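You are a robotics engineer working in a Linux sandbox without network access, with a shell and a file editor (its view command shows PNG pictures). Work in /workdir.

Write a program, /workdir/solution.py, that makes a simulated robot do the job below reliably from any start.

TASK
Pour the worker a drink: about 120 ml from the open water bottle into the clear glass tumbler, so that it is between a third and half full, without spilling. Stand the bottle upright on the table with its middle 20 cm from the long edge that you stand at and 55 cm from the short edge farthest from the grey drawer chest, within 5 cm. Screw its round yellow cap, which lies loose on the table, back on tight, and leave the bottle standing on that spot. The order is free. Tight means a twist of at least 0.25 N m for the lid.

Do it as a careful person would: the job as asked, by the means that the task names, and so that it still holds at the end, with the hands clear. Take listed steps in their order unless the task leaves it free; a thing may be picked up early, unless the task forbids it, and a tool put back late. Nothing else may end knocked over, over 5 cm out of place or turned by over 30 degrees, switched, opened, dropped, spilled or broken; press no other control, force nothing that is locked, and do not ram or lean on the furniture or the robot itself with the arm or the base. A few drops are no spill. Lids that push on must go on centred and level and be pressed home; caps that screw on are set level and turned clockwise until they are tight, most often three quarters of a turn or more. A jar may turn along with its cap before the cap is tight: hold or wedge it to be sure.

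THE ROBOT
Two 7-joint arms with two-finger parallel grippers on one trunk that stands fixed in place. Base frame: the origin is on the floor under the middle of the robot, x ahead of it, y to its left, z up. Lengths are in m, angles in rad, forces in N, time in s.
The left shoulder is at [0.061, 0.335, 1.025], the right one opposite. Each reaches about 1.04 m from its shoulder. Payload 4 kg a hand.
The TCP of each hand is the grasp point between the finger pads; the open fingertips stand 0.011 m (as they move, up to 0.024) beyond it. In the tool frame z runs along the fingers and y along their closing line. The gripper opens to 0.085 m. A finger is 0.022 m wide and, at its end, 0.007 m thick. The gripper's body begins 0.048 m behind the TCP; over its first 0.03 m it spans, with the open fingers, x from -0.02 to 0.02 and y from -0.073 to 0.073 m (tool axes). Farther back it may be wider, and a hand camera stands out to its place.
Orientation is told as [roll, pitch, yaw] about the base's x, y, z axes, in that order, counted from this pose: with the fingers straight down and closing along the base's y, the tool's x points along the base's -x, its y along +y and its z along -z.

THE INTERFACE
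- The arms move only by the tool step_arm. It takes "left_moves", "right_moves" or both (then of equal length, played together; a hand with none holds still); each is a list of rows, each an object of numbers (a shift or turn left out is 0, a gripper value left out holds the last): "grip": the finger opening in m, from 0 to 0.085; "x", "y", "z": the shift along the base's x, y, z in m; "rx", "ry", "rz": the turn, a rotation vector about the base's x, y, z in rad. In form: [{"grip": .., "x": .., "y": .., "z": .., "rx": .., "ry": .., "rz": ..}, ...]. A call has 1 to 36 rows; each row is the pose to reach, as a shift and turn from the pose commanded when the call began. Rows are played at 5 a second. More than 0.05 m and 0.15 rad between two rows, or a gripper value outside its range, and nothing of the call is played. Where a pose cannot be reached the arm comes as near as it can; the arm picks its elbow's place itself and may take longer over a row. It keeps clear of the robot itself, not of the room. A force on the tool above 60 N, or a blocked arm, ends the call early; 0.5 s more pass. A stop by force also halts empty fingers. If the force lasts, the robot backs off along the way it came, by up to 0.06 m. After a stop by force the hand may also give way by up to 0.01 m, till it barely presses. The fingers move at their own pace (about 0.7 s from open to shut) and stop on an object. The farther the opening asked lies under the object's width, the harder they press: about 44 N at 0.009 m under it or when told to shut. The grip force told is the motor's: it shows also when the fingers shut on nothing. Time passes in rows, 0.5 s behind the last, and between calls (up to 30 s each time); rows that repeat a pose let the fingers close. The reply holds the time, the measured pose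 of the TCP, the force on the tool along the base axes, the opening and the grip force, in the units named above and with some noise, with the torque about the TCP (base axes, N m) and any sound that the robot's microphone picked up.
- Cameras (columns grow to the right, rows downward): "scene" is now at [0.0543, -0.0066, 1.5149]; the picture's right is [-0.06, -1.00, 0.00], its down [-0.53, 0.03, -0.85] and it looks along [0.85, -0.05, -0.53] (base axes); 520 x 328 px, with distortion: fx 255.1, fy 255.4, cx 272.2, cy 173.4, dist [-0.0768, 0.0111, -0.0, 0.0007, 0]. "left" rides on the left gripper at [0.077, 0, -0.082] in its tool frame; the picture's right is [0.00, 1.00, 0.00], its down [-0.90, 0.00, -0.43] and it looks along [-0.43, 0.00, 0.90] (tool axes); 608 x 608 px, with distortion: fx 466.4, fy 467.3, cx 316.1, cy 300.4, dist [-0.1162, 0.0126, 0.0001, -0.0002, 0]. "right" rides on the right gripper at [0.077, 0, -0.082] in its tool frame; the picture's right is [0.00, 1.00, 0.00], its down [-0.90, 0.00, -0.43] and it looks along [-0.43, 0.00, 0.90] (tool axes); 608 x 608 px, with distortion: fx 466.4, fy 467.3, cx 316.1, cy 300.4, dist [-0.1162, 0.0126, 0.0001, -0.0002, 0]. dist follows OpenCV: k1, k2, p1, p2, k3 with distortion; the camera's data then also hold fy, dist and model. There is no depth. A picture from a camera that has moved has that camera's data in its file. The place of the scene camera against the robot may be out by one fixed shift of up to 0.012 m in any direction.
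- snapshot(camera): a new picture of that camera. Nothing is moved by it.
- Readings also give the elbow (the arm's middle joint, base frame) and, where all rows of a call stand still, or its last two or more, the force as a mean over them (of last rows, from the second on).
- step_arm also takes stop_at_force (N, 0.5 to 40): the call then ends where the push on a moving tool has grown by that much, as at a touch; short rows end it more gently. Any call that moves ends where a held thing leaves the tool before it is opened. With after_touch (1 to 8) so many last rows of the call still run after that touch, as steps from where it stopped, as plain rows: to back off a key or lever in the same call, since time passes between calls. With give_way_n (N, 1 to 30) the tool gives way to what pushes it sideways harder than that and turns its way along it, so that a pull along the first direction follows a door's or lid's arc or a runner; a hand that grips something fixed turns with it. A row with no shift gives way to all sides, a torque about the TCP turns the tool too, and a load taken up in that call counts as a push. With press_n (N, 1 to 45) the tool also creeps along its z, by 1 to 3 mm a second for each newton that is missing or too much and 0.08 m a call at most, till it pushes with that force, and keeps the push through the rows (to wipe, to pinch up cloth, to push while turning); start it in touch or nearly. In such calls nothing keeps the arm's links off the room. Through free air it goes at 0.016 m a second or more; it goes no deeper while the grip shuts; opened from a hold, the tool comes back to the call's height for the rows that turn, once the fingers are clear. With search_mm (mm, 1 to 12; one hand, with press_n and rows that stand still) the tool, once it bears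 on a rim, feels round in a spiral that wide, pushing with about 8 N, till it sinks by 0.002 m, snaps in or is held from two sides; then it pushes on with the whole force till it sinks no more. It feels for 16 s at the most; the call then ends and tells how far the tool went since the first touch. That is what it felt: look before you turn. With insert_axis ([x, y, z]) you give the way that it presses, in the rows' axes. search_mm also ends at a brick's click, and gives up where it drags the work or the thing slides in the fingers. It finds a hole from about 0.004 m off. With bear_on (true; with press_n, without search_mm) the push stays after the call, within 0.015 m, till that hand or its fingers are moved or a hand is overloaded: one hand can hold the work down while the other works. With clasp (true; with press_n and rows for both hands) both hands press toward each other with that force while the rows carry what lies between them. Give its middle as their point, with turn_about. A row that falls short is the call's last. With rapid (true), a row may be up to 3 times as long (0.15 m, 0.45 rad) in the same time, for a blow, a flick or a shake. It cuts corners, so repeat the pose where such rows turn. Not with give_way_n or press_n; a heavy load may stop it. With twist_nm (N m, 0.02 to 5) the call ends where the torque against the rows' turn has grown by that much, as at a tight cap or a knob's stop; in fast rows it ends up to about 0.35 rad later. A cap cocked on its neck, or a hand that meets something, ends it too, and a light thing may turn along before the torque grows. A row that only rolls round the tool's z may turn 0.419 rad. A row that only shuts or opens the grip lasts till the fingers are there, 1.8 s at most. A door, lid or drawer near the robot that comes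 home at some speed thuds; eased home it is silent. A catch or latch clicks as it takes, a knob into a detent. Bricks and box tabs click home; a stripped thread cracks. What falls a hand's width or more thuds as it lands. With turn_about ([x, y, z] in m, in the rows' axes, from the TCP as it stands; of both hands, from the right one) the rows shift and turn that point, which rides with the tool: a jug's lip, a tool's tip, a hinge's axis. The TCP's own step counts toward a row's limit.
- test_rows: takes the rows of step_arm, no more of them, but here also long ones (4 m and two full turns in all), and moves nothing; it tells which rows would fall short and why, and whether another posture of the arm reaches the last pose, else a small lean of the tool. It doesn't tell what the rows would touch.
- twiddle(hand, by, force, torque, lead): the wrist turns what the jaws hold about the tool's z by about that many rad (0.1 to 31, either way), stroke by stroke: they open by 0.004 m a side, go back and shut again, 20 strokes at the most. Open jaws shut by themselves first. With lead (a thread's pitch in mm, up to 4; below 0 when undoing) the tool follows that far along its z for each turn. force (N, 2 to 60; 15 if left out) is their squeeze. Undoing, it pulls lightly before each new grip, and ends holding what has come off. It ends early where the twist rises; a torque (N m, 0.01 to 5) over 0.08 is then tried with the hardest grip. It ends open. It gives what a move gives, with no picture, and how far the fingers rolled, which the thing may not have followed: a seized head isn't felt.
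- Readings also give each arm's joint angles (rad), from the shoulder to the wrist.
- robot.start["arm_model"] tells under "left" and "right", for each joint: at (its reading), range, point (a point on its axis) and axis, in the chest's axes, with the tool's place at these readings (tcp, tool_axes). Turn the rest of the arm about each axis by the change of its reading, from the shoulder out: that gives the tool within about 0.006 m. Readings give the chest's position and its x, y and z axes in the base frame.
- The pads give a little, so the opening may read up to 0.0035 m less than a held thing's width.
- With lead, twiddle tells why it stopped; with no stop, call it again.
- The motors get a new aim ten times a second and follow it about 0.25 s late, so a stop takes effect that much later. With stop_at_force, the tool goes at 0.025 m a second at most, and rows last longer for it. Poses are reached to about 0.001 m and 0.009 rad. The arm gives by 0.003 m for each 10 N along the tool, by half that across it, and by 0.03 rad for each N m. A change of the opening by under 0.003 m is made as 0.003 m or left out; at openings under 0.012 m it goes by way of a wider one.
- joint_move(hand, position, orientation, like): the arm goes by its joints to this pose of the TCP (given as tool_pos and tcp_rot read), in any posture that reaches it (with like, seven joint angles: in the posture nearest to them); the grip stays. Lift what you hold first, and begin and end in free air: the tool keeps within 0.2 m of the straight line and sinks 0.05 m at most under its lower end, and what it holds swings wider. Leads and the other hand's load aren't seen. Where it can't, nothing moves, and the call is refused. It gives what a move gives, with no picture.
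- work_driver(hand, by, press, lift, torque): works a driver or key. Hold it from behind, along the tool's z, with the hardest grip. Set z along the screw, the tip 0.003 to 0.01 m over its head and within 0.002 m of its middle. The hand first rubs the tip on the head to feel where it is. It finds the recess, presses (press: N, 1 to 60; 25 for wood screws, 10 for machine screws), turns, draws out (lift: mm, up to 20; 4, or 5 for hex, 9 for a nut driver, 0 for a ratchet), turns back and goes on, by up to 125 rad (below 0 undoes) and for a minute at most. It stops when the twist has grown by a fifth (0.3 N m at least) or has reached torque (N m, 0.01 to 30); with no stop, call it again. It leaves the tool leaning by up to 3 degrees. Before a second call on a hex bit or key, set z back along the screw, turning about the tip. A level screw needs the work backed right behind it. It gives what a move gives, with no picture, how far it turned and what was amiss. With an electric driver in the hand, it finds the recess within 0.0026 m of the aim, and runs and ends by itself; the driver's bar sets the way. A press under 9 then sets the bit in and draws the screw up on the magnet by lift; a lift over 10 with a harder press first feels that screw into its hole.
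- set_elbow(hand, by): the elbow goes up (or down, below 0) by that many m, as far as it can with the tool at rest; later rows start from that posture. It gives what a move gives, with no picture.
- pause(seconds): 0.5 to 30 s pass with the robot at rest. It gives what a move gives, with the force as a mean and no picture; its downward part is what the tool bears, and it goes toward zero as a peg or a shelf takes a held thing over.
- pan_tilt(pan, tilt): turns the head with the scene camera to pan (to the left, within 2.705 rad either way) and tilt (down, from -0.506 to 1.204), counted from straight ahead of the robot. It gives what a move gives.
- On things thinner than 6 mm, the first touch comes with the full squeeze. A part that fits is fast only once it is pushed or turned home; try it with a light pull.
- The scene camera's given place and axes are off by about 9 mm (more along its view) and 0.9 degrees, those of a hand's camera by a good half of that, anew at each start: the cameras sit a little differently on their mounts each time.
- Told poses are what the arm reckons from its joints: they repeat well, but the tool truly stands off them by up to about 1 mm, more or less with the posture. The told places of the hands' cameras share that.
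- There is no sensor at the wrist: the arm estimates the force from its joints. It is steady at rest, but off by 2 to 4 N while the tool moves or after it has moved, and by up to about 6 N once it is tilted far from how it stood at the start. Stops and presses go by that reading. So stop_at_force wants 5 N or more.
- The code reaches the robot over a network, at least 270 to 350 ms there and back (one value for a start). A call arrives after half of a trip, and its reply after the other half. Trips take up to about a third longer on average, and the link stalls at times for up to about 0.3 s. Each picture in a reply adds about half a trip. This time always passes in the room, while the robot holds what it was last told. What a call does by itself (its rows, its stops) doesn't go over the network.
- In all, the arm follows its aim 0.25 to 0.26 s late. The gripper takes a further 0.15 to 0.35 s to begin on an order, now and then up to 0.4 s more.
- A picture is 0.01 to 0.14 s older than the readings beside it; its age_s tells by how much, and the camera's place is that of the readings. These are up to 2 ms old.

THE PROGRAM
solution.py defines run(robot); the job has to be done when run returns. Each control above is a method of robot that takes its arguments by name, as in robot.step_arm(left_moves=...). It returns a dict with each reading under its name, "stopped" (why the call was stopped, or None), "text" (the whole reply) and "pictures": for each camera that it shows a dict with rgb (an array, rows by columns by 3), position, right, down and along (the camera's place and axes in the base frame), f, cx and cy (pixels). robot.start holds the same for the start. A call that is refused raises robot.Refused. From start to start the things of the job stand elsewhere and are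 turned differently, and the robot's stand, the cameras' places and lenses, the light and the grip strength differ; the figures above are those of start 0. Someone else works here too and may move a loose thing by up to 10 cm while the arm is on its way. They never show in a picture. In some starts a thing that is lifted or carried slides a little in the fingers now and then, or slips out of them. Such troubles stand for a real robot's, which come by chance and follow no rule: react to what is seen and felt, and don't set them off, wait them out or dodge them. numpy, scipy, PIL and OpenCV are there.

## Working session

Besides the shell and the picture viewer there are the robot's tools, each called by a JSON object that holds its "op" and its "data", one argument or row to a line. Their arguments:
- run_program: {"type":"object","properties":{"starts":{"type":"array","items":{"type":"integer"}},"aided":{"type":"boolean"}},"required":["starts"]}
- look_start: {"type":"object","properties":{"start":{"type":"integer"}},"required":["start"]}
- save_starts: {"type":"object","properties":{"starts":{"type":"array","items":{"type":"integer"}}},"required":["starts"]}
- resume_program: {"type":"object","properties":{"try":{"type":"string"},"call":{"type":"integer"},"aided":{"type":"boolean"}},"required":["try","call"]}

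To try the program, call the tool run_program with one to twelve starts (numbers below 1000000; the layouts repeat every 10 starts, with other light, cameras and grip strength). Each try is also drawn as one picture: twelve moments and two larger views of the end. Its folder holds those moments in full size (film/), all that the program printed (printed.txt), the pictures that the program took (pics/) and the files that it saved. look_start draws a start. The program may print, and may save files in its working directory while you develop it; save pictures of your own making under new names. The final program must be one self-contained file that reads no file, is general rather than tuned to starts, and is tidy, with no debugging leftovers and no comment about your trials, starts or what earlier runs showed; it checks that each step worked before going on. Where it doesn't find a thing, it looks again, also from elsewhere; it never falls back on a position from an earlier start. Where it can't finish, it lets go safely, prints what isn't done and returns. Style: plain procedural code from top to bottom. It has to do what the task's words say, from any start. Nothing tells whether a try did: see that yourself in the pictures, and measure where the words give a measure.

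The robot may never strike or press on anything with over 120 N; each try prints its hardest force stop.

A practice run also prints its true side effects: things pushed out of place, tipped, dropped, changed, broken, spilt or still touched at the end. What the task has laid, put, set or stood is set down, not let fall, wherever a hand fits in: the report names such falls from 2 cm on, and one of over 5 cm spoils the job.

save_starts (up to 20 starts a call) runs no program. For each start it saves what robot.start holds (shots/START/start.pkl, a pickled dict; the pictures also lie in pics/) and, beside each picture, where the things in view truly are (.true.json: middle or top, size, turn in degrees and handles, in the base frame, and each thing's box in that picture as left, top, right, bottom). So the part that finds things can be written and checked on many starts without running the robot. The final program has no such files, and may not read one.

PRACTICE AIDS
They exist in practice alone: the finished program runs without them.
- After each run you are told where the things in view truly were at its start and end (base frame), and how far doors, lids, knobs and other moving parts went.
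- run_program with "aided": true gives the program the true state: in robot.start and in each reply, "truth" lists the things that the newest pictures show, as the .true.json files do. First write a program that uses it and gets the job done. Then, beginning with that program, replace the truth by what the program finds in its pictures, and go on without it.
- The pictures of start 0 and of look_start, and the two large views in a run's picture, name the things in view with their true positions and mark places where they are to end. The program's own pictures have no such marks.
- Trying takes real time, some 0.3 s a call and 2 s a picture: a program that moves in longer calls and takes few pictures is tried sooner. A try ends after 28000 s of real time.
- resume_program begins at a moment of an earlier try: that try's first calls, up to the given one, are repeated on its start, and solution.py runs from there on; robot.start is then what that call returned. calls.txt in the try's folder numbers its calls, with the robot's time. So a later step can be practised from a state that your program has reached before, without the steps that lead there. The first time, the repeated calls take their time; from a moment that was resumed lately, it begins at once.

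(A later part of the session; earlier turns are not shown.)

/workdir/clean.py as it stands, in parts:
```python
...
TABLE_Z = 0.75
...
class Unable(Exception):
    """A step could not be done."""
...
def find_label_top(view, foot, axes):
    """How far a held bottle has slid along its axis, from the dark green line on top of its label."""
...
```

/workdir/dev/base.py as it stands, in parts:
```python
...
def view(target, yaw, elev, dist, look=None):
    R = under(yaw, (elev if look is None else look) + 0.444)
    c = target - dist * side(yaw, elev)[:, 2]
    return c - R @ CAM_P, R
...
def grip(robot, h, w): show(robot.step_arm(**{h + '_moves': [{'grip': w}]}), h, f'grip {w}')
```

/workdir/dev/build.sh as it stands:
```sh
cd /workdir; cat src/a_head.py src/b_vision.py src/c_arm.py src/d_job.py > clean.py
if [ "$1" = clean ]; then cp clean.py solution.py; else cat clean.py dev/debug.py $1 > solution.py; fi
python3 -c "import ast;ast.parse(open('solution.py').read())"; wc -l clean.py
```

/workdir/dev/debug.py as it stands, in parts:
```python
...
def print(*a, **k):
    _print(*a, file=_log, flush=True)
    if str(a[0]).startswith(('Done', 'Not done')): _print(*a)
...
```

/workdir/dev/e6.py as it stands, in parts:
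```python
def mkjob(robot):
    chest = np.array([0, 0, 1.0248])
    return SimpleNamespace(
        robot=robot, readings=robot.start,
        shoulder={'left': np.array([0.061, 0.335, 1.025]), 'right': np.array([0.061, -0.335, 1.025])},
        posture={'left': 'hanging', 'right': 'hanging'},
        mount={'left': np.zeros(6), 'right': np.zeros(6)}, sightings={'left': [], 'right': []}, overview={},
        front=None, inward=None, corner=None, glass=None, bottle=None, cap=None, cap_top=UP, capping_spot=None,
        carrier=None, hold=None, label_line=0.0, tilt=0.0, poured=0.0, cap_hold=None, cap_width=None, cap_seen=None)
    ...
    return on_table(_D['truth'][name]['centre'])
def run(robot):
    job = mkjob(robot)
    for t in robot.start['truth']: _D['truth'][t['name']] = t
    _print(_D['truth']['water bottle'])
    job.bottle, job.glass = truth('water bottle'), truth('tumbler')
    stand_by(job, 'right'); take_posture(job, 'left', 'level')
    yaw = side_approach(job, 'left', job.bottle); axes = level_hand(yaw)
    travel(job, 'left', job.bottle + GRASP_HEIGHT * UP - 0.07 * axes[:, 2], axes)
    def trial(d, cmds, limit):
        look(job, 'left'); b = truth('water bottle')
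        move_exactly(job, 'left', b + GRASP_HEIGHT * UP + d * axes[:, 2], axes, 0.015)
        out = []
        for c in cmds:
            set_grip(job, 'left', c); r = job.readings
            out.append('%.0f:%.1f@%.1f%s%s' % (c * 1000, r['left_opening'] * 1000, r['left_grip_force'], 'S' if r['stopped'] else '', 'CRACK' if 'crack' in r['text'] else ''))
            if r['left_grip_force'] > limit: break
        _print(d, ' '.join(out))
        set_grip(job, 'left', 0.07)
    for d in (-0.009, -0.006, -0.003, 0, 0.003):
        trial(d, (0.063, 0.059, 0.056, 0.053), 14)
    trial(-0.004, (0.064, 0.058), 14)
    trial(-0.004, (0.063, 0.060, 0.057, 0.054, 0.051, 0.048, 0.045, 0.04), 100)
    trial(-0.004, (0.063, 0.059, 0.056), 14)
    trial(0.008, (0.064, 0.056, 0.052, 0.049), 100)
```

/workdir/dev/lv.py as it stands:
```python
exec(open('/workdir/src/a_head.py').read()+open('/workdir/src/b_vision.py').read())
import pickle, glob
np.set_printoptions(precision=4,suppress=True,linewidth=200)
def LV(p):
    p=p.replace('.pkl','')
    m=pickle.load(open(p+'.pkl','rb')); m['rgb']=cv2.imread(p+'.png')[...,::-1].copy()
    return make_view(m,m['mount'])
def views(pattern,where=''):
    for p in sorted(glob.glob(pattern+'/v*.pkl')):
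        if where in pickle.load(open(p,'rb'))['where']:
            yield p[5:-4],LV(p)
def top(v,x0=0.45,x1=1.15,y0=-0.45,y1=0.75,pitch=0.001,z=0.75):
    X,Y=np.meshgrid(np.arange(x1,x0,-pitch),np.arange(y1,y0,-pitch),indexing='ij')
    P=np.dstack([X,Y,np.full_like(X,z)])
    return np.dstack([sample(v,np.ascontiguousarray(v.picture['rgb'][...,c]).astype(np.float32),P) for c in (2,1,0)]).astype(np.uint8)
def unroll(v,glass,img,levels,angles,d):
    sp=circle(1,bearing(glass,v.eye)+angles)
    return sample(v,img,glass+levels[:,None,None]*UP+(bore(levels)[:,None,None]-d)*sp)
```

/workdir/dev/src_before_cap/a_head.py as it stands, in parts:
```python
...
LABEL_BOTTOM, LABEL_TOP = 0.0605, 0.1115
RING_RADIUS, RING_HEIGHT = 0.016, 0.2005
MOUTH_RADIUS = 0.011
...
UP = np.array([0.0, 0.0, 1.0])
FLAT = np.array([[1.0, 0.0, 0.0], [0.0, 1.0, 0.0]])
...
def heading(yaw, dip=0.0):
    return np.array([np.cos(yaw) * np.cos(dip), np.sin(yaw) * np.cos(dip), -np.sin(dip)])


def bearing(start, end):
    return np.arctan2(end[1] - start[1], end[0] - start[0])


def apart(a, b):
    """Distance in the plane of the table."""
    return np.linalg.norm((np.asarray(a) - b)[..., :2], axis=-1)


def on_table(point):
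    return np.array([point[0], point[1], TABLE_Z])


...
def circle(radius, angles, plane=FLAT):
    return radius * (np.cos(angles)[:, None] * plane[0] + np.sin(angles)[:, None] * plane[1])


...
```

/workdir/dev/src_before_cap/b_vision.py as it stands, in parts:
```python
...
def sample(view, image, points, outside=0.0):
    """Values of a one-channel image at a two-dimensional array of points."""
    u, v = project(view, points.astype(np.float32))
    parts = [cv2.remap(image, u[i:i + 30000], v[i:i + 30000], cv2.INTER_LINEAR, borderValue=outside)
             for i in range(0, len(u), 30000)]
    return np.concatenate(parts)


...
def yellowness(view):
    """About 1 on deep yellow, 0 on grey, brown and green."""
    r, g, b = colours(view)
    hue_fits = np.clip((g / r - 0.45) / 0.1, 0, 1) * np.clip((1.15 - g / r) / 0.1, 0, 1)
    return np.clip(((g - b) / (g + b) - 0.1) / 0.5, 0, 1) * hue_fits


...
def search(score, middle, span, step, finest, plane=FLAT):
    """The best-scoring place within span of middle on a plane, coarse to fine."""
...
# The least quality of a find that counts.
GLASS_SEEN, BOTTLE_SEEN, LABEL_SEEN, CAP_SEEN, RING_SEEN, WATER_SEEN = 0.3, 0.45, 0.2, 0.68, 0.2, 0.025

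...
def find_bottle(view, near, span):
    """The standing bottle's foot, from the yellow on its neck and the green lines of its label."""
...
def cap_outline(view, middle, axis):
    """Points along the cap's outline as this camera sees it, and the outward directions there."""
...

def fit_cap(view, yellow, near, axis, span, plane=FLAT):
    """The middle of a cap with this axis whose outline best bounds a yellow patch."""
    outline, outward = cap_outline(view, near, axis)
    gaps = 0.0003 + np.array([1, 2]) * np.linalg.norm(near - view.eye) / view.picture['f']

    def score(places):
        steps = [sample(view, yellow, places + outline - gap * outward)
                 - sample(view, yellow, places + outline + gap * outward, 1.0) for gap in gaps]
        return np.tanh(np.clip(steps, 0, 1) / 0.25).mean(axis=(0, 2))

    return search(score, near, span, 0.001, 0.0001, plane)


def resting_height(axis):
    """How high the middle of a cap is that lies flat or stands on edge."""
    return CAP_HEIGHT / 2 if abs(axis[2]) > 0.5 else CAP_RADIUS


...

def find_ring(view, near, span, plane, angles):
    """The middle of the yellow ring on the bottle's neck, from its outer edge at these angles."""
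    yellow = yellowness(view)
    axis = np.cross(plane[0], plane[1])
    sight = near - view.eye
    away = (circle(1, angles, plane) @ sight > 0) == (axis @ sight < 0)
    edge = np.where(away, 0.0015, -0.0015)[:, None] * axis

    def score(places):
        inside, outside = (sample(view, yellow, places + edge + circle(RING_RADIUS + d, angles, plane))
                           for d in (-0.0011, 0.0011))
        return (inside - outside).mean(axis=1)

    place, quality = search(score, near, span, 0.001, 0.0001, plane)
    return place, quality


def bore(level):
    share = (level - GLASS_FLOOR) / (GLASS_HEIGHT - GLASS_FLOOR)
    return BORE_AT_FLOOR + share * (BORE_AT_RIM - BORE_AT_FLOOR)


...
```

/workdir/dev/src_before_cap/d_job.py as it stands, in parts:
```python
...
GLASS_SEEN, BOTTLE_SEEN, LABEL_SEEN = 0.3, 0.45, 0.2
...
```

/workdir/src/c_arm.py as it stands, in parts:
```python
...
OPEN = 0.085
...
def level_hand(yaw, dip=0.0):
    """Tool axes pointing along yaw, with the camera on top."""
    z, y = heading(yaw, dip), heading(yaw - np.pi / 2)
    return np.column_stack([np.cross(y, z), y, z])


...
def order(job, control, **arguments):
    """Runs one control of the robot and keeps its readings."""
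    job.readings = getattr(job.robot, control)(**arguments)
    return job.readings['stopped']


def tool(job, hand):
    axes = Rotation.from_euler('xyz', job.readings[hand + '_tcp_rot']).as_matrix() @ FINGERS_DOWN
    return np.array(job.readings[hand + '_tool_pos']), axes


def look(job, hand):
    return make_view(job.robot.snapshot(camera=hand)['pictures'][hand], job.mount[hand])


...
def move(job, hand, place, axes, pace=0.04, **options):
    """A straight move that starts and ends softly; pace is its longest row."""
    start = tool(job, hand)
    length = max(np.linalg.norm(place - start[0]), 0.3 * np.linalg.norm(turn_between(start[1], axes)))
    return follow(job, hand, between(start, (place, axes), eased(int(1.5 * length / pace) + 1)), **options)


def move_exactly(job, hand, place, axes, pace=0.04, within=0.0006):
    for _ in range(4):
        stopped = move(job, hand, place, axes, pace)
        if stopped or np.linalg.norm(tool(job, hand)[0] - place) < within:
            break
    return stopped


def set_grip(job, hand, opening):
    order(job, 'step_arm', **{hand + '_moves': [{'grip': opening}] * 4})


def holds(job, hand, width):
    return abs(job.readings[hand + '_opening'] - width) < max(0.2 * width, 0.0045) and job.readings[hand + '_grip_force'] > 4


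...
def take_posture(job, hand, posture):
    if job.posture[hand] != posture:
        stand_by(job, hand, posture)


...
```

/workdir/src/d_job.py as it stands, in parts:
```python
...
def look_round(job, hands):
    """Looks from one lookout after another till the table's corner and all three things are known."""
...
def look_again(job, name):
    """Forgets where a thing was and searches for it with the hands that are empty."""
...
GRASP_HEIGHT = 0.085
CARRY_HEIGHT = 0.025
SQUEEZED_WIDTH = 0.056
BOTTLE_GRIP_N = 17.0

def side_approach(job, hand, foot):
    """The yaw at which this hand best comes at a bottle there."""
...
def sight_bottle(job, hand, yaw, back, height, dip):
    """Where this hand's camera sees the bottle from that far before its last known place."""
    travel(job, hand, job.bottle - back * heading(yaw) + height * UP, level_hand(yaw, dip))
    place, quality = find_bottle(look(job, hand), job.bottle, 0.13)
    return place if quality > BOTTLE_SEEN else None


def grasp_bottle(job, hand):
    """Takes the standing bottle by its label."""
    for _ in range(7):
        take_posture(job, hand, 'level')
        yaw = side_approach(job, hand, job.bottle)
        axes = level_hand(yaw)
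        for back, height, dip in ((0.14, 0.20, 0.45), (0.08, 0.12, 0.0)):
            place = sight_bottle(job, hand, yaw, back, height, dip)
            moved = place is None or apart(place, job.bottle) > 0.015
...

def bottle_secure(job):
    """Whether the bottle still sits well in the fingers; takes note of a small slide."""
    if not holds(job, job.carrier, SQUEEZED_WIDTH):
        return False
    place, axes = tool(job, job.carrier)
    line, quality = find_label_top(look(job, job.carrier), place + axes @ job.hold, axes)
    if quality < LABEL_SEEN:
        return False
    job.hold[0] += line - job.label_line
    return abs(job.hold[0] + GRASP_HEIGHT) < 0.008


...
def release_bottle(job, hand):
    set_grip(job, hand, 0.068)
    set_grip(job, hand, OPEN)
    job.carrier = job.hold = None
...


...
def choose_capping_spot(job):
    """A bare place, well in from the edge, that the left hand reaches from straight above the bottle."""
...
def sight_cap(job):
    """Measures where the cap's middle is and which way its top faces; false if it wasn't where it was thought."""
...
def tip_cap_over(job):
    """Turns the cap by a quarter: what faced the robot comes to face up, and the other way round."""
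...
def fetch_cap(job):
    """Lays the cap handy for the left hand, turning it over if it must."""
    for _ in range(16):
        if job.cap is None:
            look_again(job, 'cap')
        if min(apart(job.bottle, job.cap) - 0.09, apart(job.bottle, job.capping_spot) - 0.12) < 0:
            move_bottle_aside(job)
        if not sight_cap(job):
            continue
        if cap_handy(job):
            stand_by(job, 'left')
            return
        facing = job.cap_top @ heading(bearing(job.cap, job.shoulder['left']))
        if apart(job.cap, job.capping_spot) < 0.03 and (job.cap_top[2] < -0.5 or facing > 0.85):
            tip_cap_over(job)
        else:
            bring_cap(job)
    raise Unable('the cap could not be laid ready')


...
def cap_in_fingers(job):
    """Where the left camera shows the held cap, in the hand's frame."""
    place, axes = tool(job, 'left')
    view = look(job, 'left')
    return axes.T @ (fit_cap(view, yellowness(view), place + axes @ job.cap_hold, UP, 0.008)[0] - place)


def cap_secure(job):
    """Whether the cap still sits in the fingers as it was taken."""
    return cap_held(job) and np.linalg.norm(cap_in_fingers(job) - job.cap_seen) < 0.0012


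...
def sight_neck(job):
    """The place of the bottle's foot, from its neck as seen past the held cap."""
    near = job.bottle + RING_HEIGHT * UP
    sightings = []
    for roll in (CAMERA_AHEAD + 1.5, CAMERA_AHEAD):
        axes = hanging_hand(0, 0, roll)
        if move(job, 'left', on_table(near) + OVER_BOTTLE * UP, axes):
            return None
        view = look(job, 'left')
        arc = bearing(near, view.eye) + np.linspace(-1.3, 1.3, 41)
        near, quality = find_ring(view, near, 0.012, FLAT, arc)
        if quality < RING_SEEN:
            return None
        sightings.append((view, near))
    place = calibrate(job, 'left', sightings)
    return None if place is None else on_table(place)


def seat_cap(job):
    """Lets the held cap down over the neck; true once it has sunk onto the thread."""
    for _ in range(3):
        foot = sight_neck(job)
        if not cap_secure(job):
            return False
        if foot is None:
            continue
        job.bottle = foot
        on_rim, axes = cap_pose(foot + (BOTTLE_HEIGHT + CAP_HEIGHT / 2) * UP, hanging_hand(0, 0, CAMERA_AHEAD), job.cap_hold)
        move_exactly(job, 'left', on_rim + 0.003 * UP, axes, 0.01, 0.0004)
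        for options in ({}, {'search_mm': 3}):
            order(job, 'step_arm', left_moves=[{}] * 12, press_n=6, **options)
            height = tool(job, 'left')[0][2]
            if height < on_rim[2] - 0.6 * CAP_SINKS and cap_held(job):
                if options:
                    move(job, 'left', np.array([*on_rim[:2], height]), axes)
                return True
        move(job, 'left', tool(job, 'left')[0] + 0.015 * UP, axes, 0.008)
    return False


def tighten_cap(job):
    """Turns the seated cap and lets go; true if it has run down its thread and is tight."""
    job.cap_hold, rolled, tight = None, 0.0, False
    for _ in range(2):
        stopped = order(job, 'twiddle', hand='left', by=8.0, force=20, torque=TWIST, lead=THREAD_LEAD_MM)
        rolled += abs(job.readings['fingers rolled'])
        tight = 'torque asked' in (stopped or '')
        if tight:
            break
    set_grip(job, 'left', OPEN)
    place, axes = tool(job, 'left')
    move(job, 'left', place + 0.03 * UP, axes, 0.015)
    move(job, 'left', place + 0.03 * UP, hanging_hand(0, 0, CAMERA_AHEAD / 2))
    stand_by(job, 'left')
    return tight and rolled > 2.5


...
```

```bash
cd /workdir; python3 - <<'E'
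s=open('src/b_vision.py').read()
i=s.index('def find_ring'); j=s.index('def bore(')
s=s[:i]+'''def find_ring(view, near, span, plane, angles):
    """The middle of the yellow ring on the bottle's neck, from its outer edge at these angles."""
    axis = np.cross(plane[0], plane[1])
    sight = near - view.eye
    outward = circle(1, angles, plane)
    away = (outward @ sight > 0) == (axis @ sight < 0)
    outline = RING_RADIUS * outward + np.where(away, 0.0015, -0.0015)[:, None] * axis
    return fit_outline(view, yellowness(view), near, outline, outward, span, plane)


'''+s[j:]
i=s.index('def fit_cap('); j=s.index('def resting_height')
s=s[:i]+'''def fit_outline(view, yellow, near, outline, outward, span, plane):
    """The place at which this outline best bounds something yellow."""
    gaps = 0.0003 + np.array([1, 2]) * np.linalg.norm(near - view.eye) / view.picture['f']

    def score(places):
        steps = [sample(view, yellow, places + outline - gap * outward)
                 - sample(view, yellow, places + outline + gap * outward, 1.0) for gap in gaps]
        return np.tanh(np.clip(steps, 0, 1) / 0.25).mean(axis=(0, 2))

    return search(score, near, span, 0.001, 0.0001, plane)


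def fit_cap(view, yellow, near, axis, span):
    """The middle, at the same height as near, of a cap with this axis."""
    return fit_outline(view, yellow, near, *cap_outline(view, near, axis), span, FLAT)


'''+s[j:]
s=s.replace("0.68, 0.2, 0.025","0.68, 0.3, 0.025")
open('src/b_vision.py','w').write(s)
s=open('src/a_head.py').read()
s=s.replace("RING_RADIUS, RING_HEIGHT = 0.016,","RING_RADIUS, RING_HEIGHT = 0.015,")
open('src/a_head.py','w').write(s)
E
cat > dev/bott.py <<'E'
exec(open('/workdir/dev/lv.py').read())
import sys
for n,v in views(sys.argv[1],'sight_bottle'):
    t=v.picture['truth'].get('water bottle')
    if not t or t['tilt']>1: continue
    b=on_table(t['centre']); p,q=find_bottle(v,b,0.03); h=heading(bearing(v.eye,b))
    print(n,v.picture['hand'][0],'eye h %.2f d %.2f'%(v.eye[2]-.75,apart(v.eye,b)),'along %.1f across %.1f q %.2f'%((p-b)@h*1000,(p-b)@np.cross(UP,h)*1000,q))
E
python3 dev/bott.py 'runs/01[23]*'
```

```text
012_start1/v009 l eye h 0.30 d 0.18 along 2.2 across 1.1 q 1.02
012_start1/v010 l eye h 0.16 d 0.15 along 1.6 across 0.2 q 0.75
012_start1/v043 l eye h 0.31 d 0.18 along 2.4 across 0.8 q 0.96
012_start1/v044 r eye h 0.30 d 0.17 along -1.7 across -0.7 q 0.82
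012_start1/v045 r eye h 0.16 d 0.15 along -2.6 across 0.6 q 0.58
012_start2/v009 l eye h 0.31 d 0.18 along -0.7 across -0.9 q 1.08
012_start2/v010 l eye h 0.16 d 0.15 along -0.6 across -2.0 q 0.90
012_start2/v045 l eye h 0.31 d 0.18 along -1.1 across -1.4 q 1.03
012_start2/v046 r eye h 0.30 d 0.18 along 6.5 across 4.8 q 1.13
012_start2/v047 r eye h 0.16 d 0.14 along 12.3 across 0.5 q 0.42
012_start2/v048 r eye h 0.31 d 0.17 along 6.3 across 5.0 q 1.00
012_start2/v049 r eye h 0.16 d 0.14 along 12.3 across 0.5 q 0.41
012_start2/v050 r eye h 0.31 d 0.17 along 6.5 across 4.3 q 1.03
012_start2/v051 r eye h 0.16 d 0.14 along 10.9 across 2.9 q 0.47
012_start2/v061 r eye h 0.30 d 0.18 along 7.3 across 4.1 q 1.15
012_start2/v062 r eye h 0.16 d 0.14 along 13.0 across 1.2 q 0.48
012_start2/v063 r eye h 0.31 d 0.05 along 3.4 across 1.7 q 0.15
013_start1/v010 l eye h 0.30 d 0.18 along 1.1 across 1.1 q 1.01
013_start1/v011 l eye h 0.20 d 0.16 along 0.9 across 0.4 q 1.35
013_start1/v014 l eye h 0.30 d 0.18 along 0.9 across 1.5 q 1.00
013_start1/v015 l eye h 0.20 d 0.16 along 0.5 across 1.3 q 1.35
013_start1/v044 l eye h 0.31 d 0.18 along 0.6 across 1.0 q 1.19
013_start1/v045 l eye h 0.20 d 0.16 along 0.8 across 0.6 q 1.35
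013_start1/v049 l eye h 0.30 d 0.18 along 1.3 across 1.0 q 0.98
013_start1/v050 r eye h 0.31 d 0.18 along -1.0 across -0.5 q 0.91
013_start1/v051 r eye h 0.20 d 0.16 along -1.5 across 0.4 q 1.22
013_start1/v061 r eye h 0.31 d 0.18 along -1.0 across -0.5 q 0.93
013_start1/v062 r eye h 0.20 d 0.16 along -2.2 across 0.3 q 1.22
013_start1/v077 r eye h 0.31 d 0.18 along -0.6 across -0.8 q 0.88
013_start2/v014 l eye h 0.31 d 0.18 along -2.0 across -1.5 q 1.07
013_start2/v015 l eye h 0.20 d 0.16 along -3.5 across -1.9 q 1.48
013_start2/v050 l eye h 0.31 d 0.19 along -1.4 across -0.5 q 1.06
013_start2/v051 r eye h 0.30 d 0.18 along 3.7 across 1.2 q 1.09
013_start2/v052 r eye h 0.19 d 0.16 along 5.6 across -0.5 q 1.58
013_start2/v063 r eye h 0.30 d 0.17 along 3.3 across 1.4 q 0.92
013_start2/v064 r eye h 0.19 d 0.15 along 5.4 across 0.2 q 1.51
013_start2/v079 r eye h 0.30 d 0.17 along 3.6 across 0.1 q 0.65
```

```bash
cd /workdir; python3 - <<'E'
s=open('src/d_job.py').read()
i=s.index('def grasp_bottle'); j=s.index('def bottle_secure')
s=s[:i]+'''def squeeze_bottle(job, hand, force):
    """Closes the fingers on the thin bottle by the smallest steps, no harder than asked."""
    for _ in range(8):
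        if job.readings[hand + '_grip_force'] > force or job.grip[hand] < 0.051:
            break
        set_grip(job, hand, min(job.grip[hand] - 0.0031, 0.0625))


def grasp_bottle(job, hand):
    """Takes the standing bottle by its label."""
    for _ in range(8):
        take_posture(job, hand, 'level')
        yaw = side_approach(job, hand, job.bottle)
        if not settle_on_bottle(job, hand, yaw):
            continue
        axes = level_hand(yaw)
        grasp = job.bottle + GRASP_HEIGHT * UP + 0.002 * axes[:, 2]
        move(job, hand, grasp - 0.065 * axes[:, 2], axes)
        if not move(job, hand, grasp, axes, 0.01, stop_at_force=10):
            squeeze_bottle(job, hand, CARRYING_N)
            if holds(job, hand, SQUEEZED_WIDTH):
                place, axes = tool(job, hand)
                job.carrier, job.hold = hand, np.array([TABLE_Z - place[2], 0, (job.bottle - place) @ axes[:, 2]])
                job.label_line, quality = find_label_top(look(job, hand), place + axes @ job.hold, axes)
                if quality > LABEL_SEEN and abs(job.label_line) < 0.012:
                    return
        release_bottle(job, hand)
    raise Unable('the bottle could not be grasped')


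'''+s[j:]
s=s.replace('''def squeeze_bottle(''','''def settle_on_bottle(job, hand, yaw):
    """Comes up to the bottle with two looks; true if it stands where it was thought."""
    far = sight_bottle(job, hand, yaw, 0.14, 0.20, 0.45)
    if far is None:
        look_again(job, 'bottle')
        return False
    expected, job.bottle = job.bottle, far
    if apart(far, expected) > 0.02:
        return False
    near = sight_bottle(job, hand, yaw, 0.08, 0.12, 0.0)
    if near is None or apart(near, far) > 0.015:
        job.bottle = far if near is None else near
        return False
    job.bottle = (far + near) / 2
    return True


def squeeze_bottle(''')
s=s.replace("SQUEEZED_WIDTH = 0.056\nBOTTLE_GRIP_N = 17.0","SQUEEZED_WIDTH = 0.058\nCARRYING_N, CLAMPING_N = 9.5, 13.0")
s=s.replace('''    """Where the left camera shows the held cap, in the hand's frame."""''','''    """Where across the fingers the left camera shows the held cap."""''')
s=s.replace("    return axes.T @ (fit_cap(view, yellowness(view), place + axes @ job.cap_hold, UP, 0.008)[0] - place)","    return (fit_cap(view, yellowness(view), place + axes @ job.cap_hold, UP, 0.008)[0] - place) @ axes[:, 0]")
s=s.replace("np.linalg.norm(cap_in_fingers(job) - job.cap_seen) < 0.0012","abs(cap_in_fingers(job) - job.cap_seen) < 0.0015")
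s=s.replace("np.linspace(-1.3, 1.3, 41)","np.linspace(-1.8, 1.8, 61)")
s=s.replace("axes, 0.01, 0.0004)","axes, 0.01)")
s=s.replace('''        if tight:
            break
    set_grip''','''        if tight:
            break
        squeeze_bottle(job, 'right', CLAMPING_N)
    set_grip''')
s=s.replace("posture={'left': 'hanging', 'right': 'hanging'},","posture={'left': 'hanging', 'right': 'hanging'}, grip={'left': OPEN, 'right': OPEN},")
open('src/d_job.py','w').write(s)
s=open('src/c_arm.py').read()
s=s.replace('''    order(job, 'step_arm', **{hand + '_moves': [{'grip': opening}] * 4})
''','''    halted = order(job, 'step_arm', **{hand + '_moves': [{'grip': opening}] * 4})
    job.grip[hand] = job.readings[hand + '_opening'] if halted else opening
''')
s=s.replace("def move_exactly(job, hand, place, axes, pace=0.04, within=0.0006):","def move_exactly(job, hand, place, axes, pace=0.04):").replace("- place) < within:","- place) < 0.0006:")
open('src/c_arm.py','w').write(s)
s=open('dev/e6.py').read()
i=s.index('def run(')
s=s[:i].replace("posture={'left': 'hanging', 'right': 'hanging'},","posture={'left': 'hanging', 'right': 'hanging'}, grip={'left': OPEN, 'right': OPEN},")
open('dev/e7.py','w').write(s+'''
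def run(robot):
    job = mkjob(robot)
    look_round(job, ['left', 'right'])
    job.capping_spot = choose_capping_spot(job)
    fetch_cap(job)
    sight_cap(job)
    tip_cap_over(job)
    job.cap_top = -job.cap_top
    fetch_cap(job)
''')
E
sh dev/build.sh dev/e7.py
```

```text
1317 clean.py
```

{"op": "run_program", "data": {
  "starts": [3,0],
  "aided": true
}}

```text
start 3: the program ran to its end; ended at 463 s after 191 calls; force stops 0; side effects: none; picture: runs/015_start3/film.png
truly, at the start (base frame, m): water bottle middle [0.772, -0.044, 0.856], turned 133.0 degrees; tumbler middle [0.708, -0.262, 0.796], turned -158.0 degrees; table marking spot top [0.8, 0.23, 0.75], turned -90.0 degrees; pen middle [0.624, 0.158, 0.755], turned -63.0 degrees
truly, at the end (base frame, m): water bottle middle [0.772, -0.044, 0.856], turned 133.0 degrees; tumbler middle [0.708, -0.262, 0.796], turned -158.0 degrees; table marking spot top [0.8, 0.23, 0.75], turned -90.0 degrees; left marking template middle [0.615, 0.375, 0.759], turned -5.0 degrees; left insole middle [0.651, 0.397, 0.755], turned -3.0 degrees; lid middle [0.679, 0.258, 0.756], turned -77.0 degrees; pen middle [0.624, 0.158, 0.755], turned -63.0 degrees; left insole middle [0.693, 0.521, 0.791], turned 0.0 degrees; left insole middle [0.687, 0.523, 0.785], turned 0.0 degrees

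start 0: the program ran to its end; ended at 606 s after 237 calls; force stops 0; side effects: none; picture: runs/015_start0/film.png
truly, at the start (base frame, m): water bottle middle [0.803, -0.036, 0.856], turned 128.0 degrees; tumbler middle [0.714, -0.185, 0.796], turned -122.0 degrees; table marking spot top [0.85, 0.23, 0.75], turned -90.0 degrees
truly, at the end (base frame, m): water bottle middle [0.803, -0.036, 0.856], turned 128.0 degrees; tumbler middle [0.714, -0.185, 0.796], turned -122.0 degrees; table marking spot top [0.85, 0.23, 0.75], turned -90.0 degrees; left marking template middle [0.665, 0.375, 0.759], turned -5.0 degrees; lid middle [0.684, 0.242, 0.756], turned -42.0 degrees; left insole middle [0.701, 0.397, 0.755], turned -3.0 degrees; pen middle [0.674, 0.158, 0.755], turned -63.0 degrees
```

```bash
cd /workdir; cat > dev/capl.sh <<'E'
# cap story of a run
awk '/^LOOK/{ if (match($0,/\(.l., [^)]*\)/)) l=substr($0,RSTART+6,RLENGTH-7); else l="-"; v=$2 } /^#/{print v, $0, " TRUE", l} /STOP|heard/{print}' $1/log.txt | sed -E 's/q\[[^]]*\]//; s/ +/ /g; s/stopped in row [0-9]+ //; s/; the commanded.*//' | cut -c1-200
E
sh dev/capl.sh runs/015_start3; echo; sh dev/capl.sh runs/015_start0
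```

```text
v005 # sight_cap True cap [0.7693 0.2208 0.7565] top [0. 0. 1.] hold None TRUE [0.77, 0.22, 0.756], 0, -90.0
v006 # pick_cap True cap [0.7693 0.2208 0.7565] top [0. 0. 1.] hold [-0.0002 -0. 0.0199] TRUE [0.77, 0.22, 0.756], 0, -90.0
v006 # bring_cap None cap [0.6783 0.2593 0.7565] top [ 0.002 -0.0002 1. ] hold None TRUE [0.77, 0.22, 0.756], 0, -90.0
v009 # sight_cap True cap [0.6789 0.2602 0.7565] top [0. 0. 1.] hold None TRUE [0.679, 0.259, 0.756], 0, -88.0
v012 # sight_cap True cap [0.6788 0.2603 0.7565] top [0. 0. 1.] hold None TRUE [0.679, 0.259, 0.756], 0, -88.0
v013 # pick_cap True cap [0.6788 0.2603 0.7565] top [0. 0. 1.] hold [-0.0072 -0. 0.0226] TRUE [0.679, 0.259, 0.756], 0, -88.0
v013 # tip_cap_over None cap [0.6796 0.259 0.766 ] top [-0.9281 -0.3724 0.0058] hold None TRUE [0.679, 0.259, 0.756], 0, -88.0
v016 # sight_cap True cap [0.6806 0.2631 0.766 ] top [ 0.9239 0.3827 -0. ] hold None TRUE [0.68, 0.262, 0.766], 90, 112.0
v017 # pick_cap True cap [0.6806 0.2631 0.766 ] top [ 0.9239 0.3827 -0. ] hold [-0.0006 -0. 0.0168] TRUE [0.68, 0.262, 0.766], 90, 112.0
v017 # bring_cap None cap [0.6788 0.2588 0.766 ] top [-0.9929 0.1186 0.001 ] hold None TRUE [0.68, 0.262, 0.766], 90, 112.0
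v020 # sight_cap True cap [0.6786 0.2606 0.766 ] top [-0.9914 0.1305 -0. ] hold None TRUE [0.68, 0.26, 0.766], 90, -97.0
v021 # pick_cap True cap [0.6786 0.2606 0.766 ] top [-0.9914 0.1305 -0. ] hold [ 0.005 -0. 0.0229] TRUE [0.68, 0.26, 0.766], 90, -97.0
v021 # tip_cap_over None cap [0.6785 0.259 0.7565] top [-0.0033 0.0023 1. ] hold None TRUE [0.68, 0.26, 0.766], 90, -97.0
v024 # sight_cap True cap [0.6794 0.2599 0.759 ] top [-0. -0. -1.] hold None TRUE [0.68, 0.259, 0.756], 180, 96.0
v025 # pick_cap True cap [0.6794 0.2599 0.759 ] top [-0. -0. -1.] hold [-0.0069 0. 0.0228] TRUE [0.68, 0.259, 0.756], 180, 96.0
v025 # tip_cap_over None cap [0.6796 0.2592 0.766 ] top [0.9301 0.3673 0.0002] hold None TRUE [0.68, 0.259, 0.756], 180, 96.0
v028 # sight_cap True cap [0.6818 0.2594 0.766 ] top [ 0.9239 0.3827 -0. ] hold None TRUE [0.683, 0.259, 0.766], 90, -69.0
v029 # pick_cap True cap [0.6818 0.2594 0.766 ] top [ 0.9239 0.3827 -0. ] hold [-0. 0. 0.0175] TRUE [0.683, 0.259, 0.766], 90, -69.0
v029 # bring_cap None cap [0.6791 0.2584 0.766 ] top [-0.9925 0.1226 0.004 ] hold None TRUE [0.683, 0.259, 0.766], 90, -69.0
v032 # sight_cap True cap [0.6796 0.2602 0.766 ] top [-0.9914 0.1305 -0. ] hold None TRUE [0.68, 0.259, 0.766], 90, 83.0
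v033 # pick_cap True cap [0.6796 0.2602 0.766 ] top [-0.9914 0.1305 -0. ] hold [ 0.0044 -0. 0.0232] TRUE [0.68, 0.259, 0.766], 90, 83.0
v033 # tip_cap_over None cap [0.6794 0.2585 0.7565] top [-0.0068 -0.0023 1. ] hold None TRUE [0.68, 0.259, 0.766], 90, 83.0
v036 # sight_cap True cap [0.6786 0.2593 0.7565] top [0. 0. 1.] hold None TRUE [0.679, 0.258, 0.756], 0, -77.0

v005 # sight_cap True cap [0.8205 0.2211 0.7565] top [0. 0. 1.] hold None TRUE [0.82, 0.22, 0.756], 0, -90.0
v006 # pick_cap True cap [0.8205 0.2211 0.7565] top [0. 0. 1.] hold [-0.0017 -0. 0.0213] TRUE [0.82, 0.22, 0.756], 0, -90.0
v006 # bring_cap None cap [0.6816 0.2408 0.7565] top [ 0.0036 -0.0094 0.9999] hold None TRUE [0.82, 0.22, 0.756], 0, -90.0
v009 # sight_cap True cap [0.6814 0.242 0.7565] top [0. 0. 1.] hold None TRUE [0.681, 0.241, 0.756], 0, -90.0
v012 # sight_cap True cap [0.6813 0.242 0.7565] top [0. 0. 1.] hold None TRUE [0.681, 0.241, 0.756], 0, -90.0
v013 # pick_cap True cap [0.6813 0.242 0.7565] top [0. 0. 1.] hold [-0.0072 0. 0.0224] TRUE [0.681, 0.241, 0.756], 0, -90.0
v013 # tip_cap_over None cap [0.681 0.2402 0.766 ] top [-0.94 -0.3412 -0.0002] hold None TRUE [0.681, 0.241, 0.756], 0, -90.0
v016 # sight_cap True cap [0.6881 0.2415 0.766 ] top [ 0.9239 0.3827 -0. ] hold None TRUE [0.687, 0.24, 0.766], 90, 110.0
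v017 # pick_cap True cap [0.6881 0.2415 0.766 ] top [ 0.9239 0.3827 -0. ] hold [ 0.0005 -0. 0.0176] TRUE [0.687, 0.24, 0.766], 90, 110.0
v017 # bring_cap None cap [0.681 0.2408 0.766 ] top [-0.9882 0.1533 0. ] hold None TRUE [0.687, 0.24, 0.766], 90, 110.0
v020 # sight_cap True cap [0.6834 0.2429 0.766 ] top [-0.9914 0.1305 -0. ] hold None TRUE [0.683, 0.241, 0.766], 90, -99.0
v021 # pick_cap True cap [0.6834 0.2429 0.766 ] top [-0.9914 0.1305 -0. ] hold [0.0052 0. 0.0226] TRUE [0.683, 0.241, 0.766], 90, -99.0
v021 # tip_cap_over None cap [0.6821 0.241 0.7565] top [ 0.0001 -0.0009 1. ] hold None TRUE [0.683, 0.241, 0.766], 90, -99.0
v024 # sight_cap True cap [0.6829 0.2422 0.7588] top [-0. -0. -1.] hold None TRUE [0.683, 0.241, 0.756], 180, 104.0
v025 # pick_cap True cap [0.6829 0.2422 0.7588] top [-0. -0. -1.] hold [-0.0072 0. 0.0221] TRUE [0.683, 0.241, 0.756], 180, 104.0
v025 # tip_cap_over None cap [0.6813 0.2401 0.766 ] top [0.9372 0.3488 0.0072] hold None TRUE [0.683, 0.241, 0.756], 180, 104.0
v028 # sight_cap True cap [0.6834 0.2416 0.766 ] top [ 0.9239 0.3827 -0. ] hold None TRUE [0.683, 0.241, 0.766], 90, -70.0
v029 # pick_cap True cap [0.6834 0.2416 0.766 ] top [ 0.9239 0.3827 -0. ] hold [ 0.0001 -0. 0.0178] TRUE [0.683, 0.241, 0.766], 90, -70.0
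v029 # bring_cap None cap [0.6812 0.2405 0.766 ] top [-0.9894 0.1454 0.004 ] hold None TRUE [0.683, 0.241, 0.766], 90, -70.0
v032 # sight_cap True cap [0.6593 0.2502 0.7565] top [-0. -0. -1.] hold None TRUE [0.659, 0.248, 0.756], 180, 60.0
v033 # pick_cap True cap [0.6593 0.2502 0.7565] top [-0. -0. -1.] hold [-0.0073 0. 0.0226] TRUE [0.659, 0.248, 0.756], 180, 60.0
v033 # tip_cap_over None cap [0.6815 0.2399 0.766 ] top [ 0.936 0.3518 -0.0068] hold None TRUE [0.659, 0.248, 0.756], 180, 60.0
v036 # sight_cap True cap [0.6807 0.2406 0.766 ] top [ 0.9239 0.3827 -0. ] hold None TRUE [0.681, 0.239, 0.766], 90, -70.0
v037 # pick_cap True cap [0.6807 0.2406 0.766 ] top [ 0.9239 0.3827 -0. ] hold [-0.0009 -0. 0.0173] TRUE [0.681, 0.239, 0.766], 90, -70.0
v037 # bring_cap None cap [0.6822 0.2403 0.766 ] top [-0.9883 0.1523 0.004 ] hold None TRUE [0.681, 0.239, 0.766], 90, -70.0
v040 # sight_cap True cap [0.6836 0.2417 0.766 ] top [-0.9914 0.1305 -0. ] hold None TRUE [0.683, 0.241, 0.766], 89, 81.0
v041 # pick_cap True cap [0.6836 0.2417 0.766 ] top [-0.9914 0.1305 -0. ] hold [ 0.0047 -0. 0.023 ] TRUE [0.683, 0.241, 0.766], 89, 81.0
v041 # tip_cap_over None cap [0.6814 0.2407 0.7565] top [0.0042 0.0055 1. ] hold None TRUE [0.683, 0.241, 0.766], 89, 81.0
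v044 # sight_cap True cap [0.6842 0.2433 0.7565] top [0. 0. 1.] hold None TRUE [0.684, 0.242, 0.756], 0, -42.0
```

```bash
cd /workdir; sed -i 's/for _ in range(16):/for _ in range(20):/' src/d_job.py; sh dev/build.sh
```

```text
1317 clean.py
```

{"op": "run_program", "data": {
  "starts": [0,2,3,4,5,6],
  "aided": true
}}

```text
start 0: the program ran to its end; ended at 423 s after 199 calls; force stops 0; side effects: none; picture: runs/016_start0/film.png
truly, at the start (base frame, m): water bottle middle [0.803, -0.036, 0.856], turned 128.0 degrees; tumbler middle [0.714, -0.185, 0.796], turned -122.0 degrees; table marking spot top [0.85, 0.23, 0.75], turned -90.0 degrees
truly, at the end (base frame, m): water bottle middle [0.788, 0.098, 0.856], turned 134.0 degrees; tumbler middle [0.714, -0.185, 0.796], turned -122.0 degrees; table marking spot top [0.85, 0.23, 0.75], turned -90.0 degrees; lid middle [0.788, 0.098, 0.96], turned -1.0 degrees; left marking template middle [0.665, 0.375, 0.759], turned -5.0 degrees; left insole middle [0.701, 0.397, 0.755], turned -3.0 degrees; pen middle [0.674, 0.158, 0.755], turned -63.0 degrees
Done: about 118 ml poured, the cap is tight and the bottle is on its spot.

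start 2: the program ran to its end; ended at 408 s after 206 calls; force stops 0; side effects: none; picture: runs/016_start2/film.png
truly, at the start (base frame, m): water bottle middle [0.771, -0.048, 0.856], turned -174.0 degrees; tumbler middle [0.701, -0.227, 0.796], turned -118.0 degrees; table marking spot top [0.8, 0.23, 0.75], turned -90.0 degrees; pen middle [0.624, 0.158, 0.755], turned -63.0 degrees; left marking template middle [0.615, 0.375, 0.759], turned -5.0 degrees
truly, at the end (base frame, m): water bottle middle [0.745, 0.1, 0.856], turned -163.0 degrees; tumbler middle [0.701, -0.227, 0.796], turned -118.0 degrees; table marking spot top [0.8, 0.23, 0.75], turned -90.0 degrees; lid middle [0.745, 0.1, 0.96], turned -69.0 degrees; left marking template middle [0.615, 0.375, 0.759], turned -5.0 degrees; left insole middle [0.651, 0.397, 0.755], turned -3.0 degrees; pen middle [0.624, 0.158, 0.755], turned -63.0 degrees; left insole middle [0.693, 0.521, 0.791], turned 0.0 degrees; left insole middle [0.687, 0.523, 0.785], turned 0.0 degrees
Done: about 120 ml poured, the cap is tight and the bottle is on its spot.

start 3: the program ran to its end; ended at 283 s after 157 calls; force stops 0; side effects: none; picture: runs/016_start3/film.png
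truly, at the start (base frame, m): water bottle middle [0.772, -0.044, 0.856], turned 133.0 degrees; tumbler middle [0.708, -0.262, 0.796], turned -158.0 degrees; table marking spot top [0.8, 0.23, 0.75], turned -90.0 degrees; pen middle [0.624, 0.158, 0.755], turned -63.0 degrees
truly, at the end (base frame, m): water bottle middle [0.752, 0.107, 0.856], turned 146.0 degrees; tumbler middle [0.708, -0.262, 0.796], turned -158.0 degrees; table marking spot top [0.8, 0.23, 0.75], turned -90.0 degrees; pen middle [0.624, 0.158, 0.755], turned -63.0 degrees; lid middle [0.68, 0.259, 0.756], turned -88.0 degrees; left marking template middle [0.615, 0.375, 0.759], turned -5.0 degrees; left insole middle [0.651, 0.397, 0.755], turned -3.0 degrees
Not done: screw the cap on, stand the bottle on its spot (it found no way there; nothing moved).

start 4: the program ran to its end; ended at 294 s after 163 calls; force stops 0; side effects: none; picture: runs/016_start4/film.png
truly, at the start (base frame, m): water bottle middle [0.82, -0.01, 0.856], turned -90.0 degrees; tumbler middle [0.729, -0.269, 0.796], turned 18.0 degrees; table marking spot top [0.85, 0.23, 0.75], turned -90.0 degrees
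truly, at the end (base frame, m): water bottle middle [0.806, 0.092, 0.856], turned -83.0 degrees; tumbler middle [0.729, -0.269, 0.796], turned 18.0 degrees; table marking spot top [0.85, 0.23, 0.75], turned -90.0 degrees; pen middle [0.674, 0.158, 0.755], turned -63.0 degrees; lid middle [0.68, 0.243, 0.756], turned -89.0 degrees; left marking template middle [0.665, 0.375, 0.759], turned -5.0 degrees; left insole middle [0.701, 0.397, 0.755], turned -3.0 degrees
Not done: screw the cap on, stand the bottle on its spot (the bottle could not be grasped).

start 5: the program ran to its end; ended at 397 s after 195 calls; force stops 0; side effects: none; picture: runs/016_start5/film.png
truly, at the start (base frame, m): water bottle middle [0.757, -0.011, 0.856], turned 13.0 degrees; tumbler middle [0.702, -0.18, 0.796], turned 164.0 degrees; table marking spot top [0.8, 0.23, 0.75], turned -90.0 degrees
truly, at the end (base frame, m): water bottle middle [0.76, 0.102, 0.856], turned 17.0 degrees; tumbler middle [0.702, -0.18, 0.796], turned 164.0 degrees; table marking spot top [0.8, 0.23, 0.75], turned -90.0 degrees; lid middle [0.76, 0.102, 0.96], turned -17.0 degrees; left marking template middle [0.615, 0.375, 0.759], turned -5.0 degrees; left insole middle [0.651, 0.397, 0.755], turned -3.0 degrees; pen middle [0.624, 0.158, 0.755], turned -63.0 degrees; left insole middle [0.693, 0.521, 0.791], turned 0.0 degrees; left insole middle [0.687, 0.523, 0.785], turned 0.0 degrees
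Done: about 119 ml poured, the cap is tight and the bottle is on its spot.

start 6: the program ran to its end; ended at 462 s after 232 calls; force stops 0; side effects: none; picture: runs/016_start6/film.png
truly, at the start (base frame, m): water bottle middle [0.765, 0.019, 0.856], turned 100.0 degrees; tumbler middle [0.68, -0.129, 0.796], turned -80.0 degrees; table marking spot top [0.8, 0.28, 0.75], turned -90.0 degrees; pen middle [0.624, 0.208, 0.755], turned -63.0 degrees
truly, at the end (base frame, m): water bottle middle [0.743, 0.154, 0.856], turned 106.0 degrees; tumbler middle [0.68, -0.129, 0.796], turned -80.0 degrees; table marking spot top [0.8, 0.28, 0.75], turned -90.0 degrees; lid middle [0.743, 0.154, 0.96], turned -20.0 degrees; left marking template middle [0.615, 0.425, 0.759], turned -5.0 degrees; pen middle [0.624, 0.208, 0.755], turned -63.0 degrees; left insole middle [0.651, 0.447, 0.755], turned -3.0 degrees
Done: about 116 ml poured, the cap is tight and the bottle is on its spot.
```

```bash
cd /workdir; tail -22 runs/016_start3/log.txt | sed -E 's/cap_bottle\///; s/ F\[[^]]*\]//' | cut -c1-230; tail -8 runs/016_start3/calls.txt | cut -c1-250; echo; python3 dev/s.py runs/016_start4 40 99 | cut -c1-200
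```

```text
   253.5 r grasp_bottle/settle_on_bottle/sight_bottle/travel/move  p[0.6308, 0.0346, 0.9496] T1.37 o0.0853 g0.2 q[0.5, 0.6, -0.1, 2.0, -0.1, -0.6, 0.1]  
LOOK v050 right grasp_bottle/settle_on_bottle/sight_bottle tilt 0.0 [('w', [0.751, 0.107, 0.856], 0, 146.0), ('t', [0.708, -0.262, 0.796], 0, -158.0), ('l', [0.68, 0.259, 0.756], 0, -88.0)]
    = find_bottle (array([0.7525, 0.1082, 0.75  ]), 1.045708179473877)  
   256.2 r grasp_bottle/settle_on_bottle/sight_bottle/travel/move  p[0.6845, 0.0668, 0.8705] T1.5 o0.0853 g0.1 q[0.5, 1.2, -0.1, 1.8, 0.0, -1.4, 0.1]  
LOOK v051 right grasp_bottle/settle_on_bottle/sight_bottle tilt 0.0 [('w', [0.751, 0.107, 0.856], 0, 146.0), ('t', [0.708, -0.262, 0.796], 0, -158.0), ('l', [0.68, 0.259, 0.756], 0, -88.0)]
    = find_bottle (array([0.753 , 0.1087, 0.75  ]), 1.0047959089279175)  
   258.0 r grasp_bottle/move  p[0.6985, 0.0751, 0.8344] T1.51 o0.0853 g0.1 q[0.5, 1.3, -0.1, 1.7, 0.0, -1.4, 0.1]  
   261.7 r grasp_bottle/move  p[0.7546, 0.1095, 0.8354] T1.41 o0.0853 g0.1 q[0.5, 1.3, -0.1, 1.5, 0.0, -1.2, 0.1]  
   263.7 r grasp_bottle/squeeze_bottle/set_grip  p[0.7544, 0.1096, 0.8357] T1.37 o0.0629 g1.1 q[0.5, 1.3, -0.1, 1.5, 0.0, -1.2, 0.1]  
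   265.7 r grasp_bottle/squeeze_bottle/set_grip  p[0.7543, 0.1095, 0.8357] T1.4 o0.0612 g4.3 q[0.5, 1.3, -0.1, 1.5, 0.0, -1.2, 0.1]  
   267.6 r grasp_bottle/squeeze_bottle/set_grip  p[0.7547, 0.1096, 0.8358] T1.34 o0.0595 g8.7 q[0.5, 1.3, -0.1, 1.5, 0.0, -1.2, 0.1]  
   269.6 r grasp_bottle/squeeze_bottle/set_grip  p[0.7546, 0.1095, 0.8358] T1.31 o0.0588 g12.6 q[0.5, 1.3, -0.1, 1.5, 0.0, -1.2, 0.1]  
LOOK v052 right grasp_bottle tilt 0.0 [('w', [0.752, 0.107, 0.857], 0, 146.0), ('t', [0.708, -0.262, 0.796], 0, -158.0), ('l', [0.68, 0.259, 0.756], 0, -88.0)]
    = find_label_top (np.float64(0.0015000095205183195), 0.3474291265010834)  
   271.2 l lift_cap/sight_cap/look_from_three_sides/take_posture/stand_by/travel/move  p[0.5799, 0.1607, 1.1001] T-0.16 o0.0853 g0.0 q[0.2, 0.1, -0.1, 2.2, 0.2, -0.3, -0.2]  
Not done: screw the cap on, stand the bottle on its spot (it found no way there; nothing moved).
   272.5 r let_go_safely/stand_bottle/move  p[0.7547, 0.1096, 0.8358] T1.33 o0.0588 g12.9 q[0.5, 1.3, -0.1, 1.5, 0.0, -1.2, 0.1]  
   274.6 r let_go_safely/release_bottle/set_grip  p[0.7547, 0.1092, 0.8337] T1.43 o0.0683 g0.2 q[0.5, 1.3, -0.1, 1.5, 0.0, -1.2, 0.1]  
   276.6 r let_go_safely/release_bottle/set_grip  p[0.7547, 0.1092, 0.8337] T1.46 o0.0853 g0.2 q[0.5, 1.3, -0.1, 1.5, 0.0, -1.2, 0.1]  
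   278.6 r let_go_safely/release_bottle/move  p[0.6906, 0.0703, 0.8338] T1.35 o0.0853 g0.0 q[0.5, 1.3, -0.1, 1.8, 0.0, -1.5, 0.1]  
   279.6 l let_go_safely/stand_by/travel/move  p[0.58, 0.159, 1.1003] T-0.19 o0.0853 g0.1 q[0.2, 0.1, -0.1, 2.2, 0.2, -0.3, -0.2]  
   283.3 r let_go_safely/stand_by/travel/move  p[0.5798, -0.1603, 1.1004] T0.98 o0.0853 g0.1 q[0.1, 0.1, -0.1, 2.2, 0.2, -0.3, -0.1]  
149 269.9 s snapshot
150 271.2 s step_arm
151 272.5 s step_arm
152 274.6 s step_arm
153 276.6 s step_arm
154 278.6 s step_arm
155 279.6 s step_arm
156 283.3 s step_arm


v040 r pour_once 88.8  = sight_mouth [ 0.125 0. -0.0028] = level (0.0440,0.0661)
v041 r pour_once 88.8  = sight_mouth [ 0.1259 0. -0.0032] = level (0.0460,0.0618)
v042 r pour_once 88.8  = sight_mouth [ 0.1242 0. -0.0016] = level (0.0467,0.0662)
v043 r pour_once 88.8  = sight_mouth [ 0.1251 0. -0.0026] = level (0.0450,0.0563)
v044 r pour_once 89.1  = sight_mouth [ 0.1257 0. -0.0029] = level (0.0472,0.0723)
v045 l bottle_secure  (w,[0.765,-0.131,0.885],0,-80.0) = label_top (0.0029,0.3311)
v046 r watch_glass  (t,[0.729,-0.269,0.796],0,18.0) = glass ([ 0.7289,-0.2668],0.5639) = level (0.0472,0.0674)
v047 l bottle_secure  (w,[0.765,-0.13,0.881],0,-80.0) = label_top (0.0034,0.3197)
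v048 l bottle_secure  (w,[0.806,0.092,0.882],1,-83.0) = label_top (0.0040,0.3336)
v049 l sight_bottle  (w,[0.806,0.092,0.856],0,-83.0) = bottle ([0.8067,0.0948],0.9607)
v050 r sight_bottle  (w,[0.806,0.092,0.856],0,-83.0) = bottle ([0.8047,0.0908],1.0116)
v051 r sight_bottle  (w,[0.806,0.092,0.856],0,-83.0) = bottle ([0.8552,0.1303],0.8613)
v052 r sight_bottle  (w,[0.806,0.092,0.856],0,-83.0) = bottle ([0.8057,0.0913],0.7571)
v053 r sight_bottle  (w,[0.806,0.092,0.856],0,-83.0) = bottle ([0.8047,0.0903],0.9884)
v054 r sight_bottle  (w,[0.806,0.092,0.856],0,-83.0) = bottle ([0.8557,0.1258],0.8923)
v055 r sight_bottle  (w,[0.806,0.092,0.856],0,-83.0) = bottle ([0.8057,0.0913],0.7655)
v056 r sight_bottle  (w,[0.806,0.092,0.856],0,-83.0) = bottle ([0.8047,0.0898],1.0141)
v057 r sight_bottle  (w,[0.806,0.092,0.856],0,-83.0) = bottle ([0.8567,0.1263],0.9285)
v058 r sight_bottle  (w,[0.806,0.092,0.856],0,-83.0) = bottle ([0.8052,0.0913],0.7541)
v059 r sight_bottle  (w,[0.806,0.092,0.856],0,-83.0) = bottle ([0.8047,0.0903],1.0548)
v060 r sight_bottle  (w,[0.806,0.092,0.856],0,-83.0) = bottle ([0.8557,0.1253],0.9307)
v061 r sight_bottle  (w,[0.806,0.092,0.856],0,-83.0) = bottle ([0.8057,0.0913],0.7704)
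 Not done: screw the cap on,stand the bottle on its spot (the bottle could not be grasped).
```

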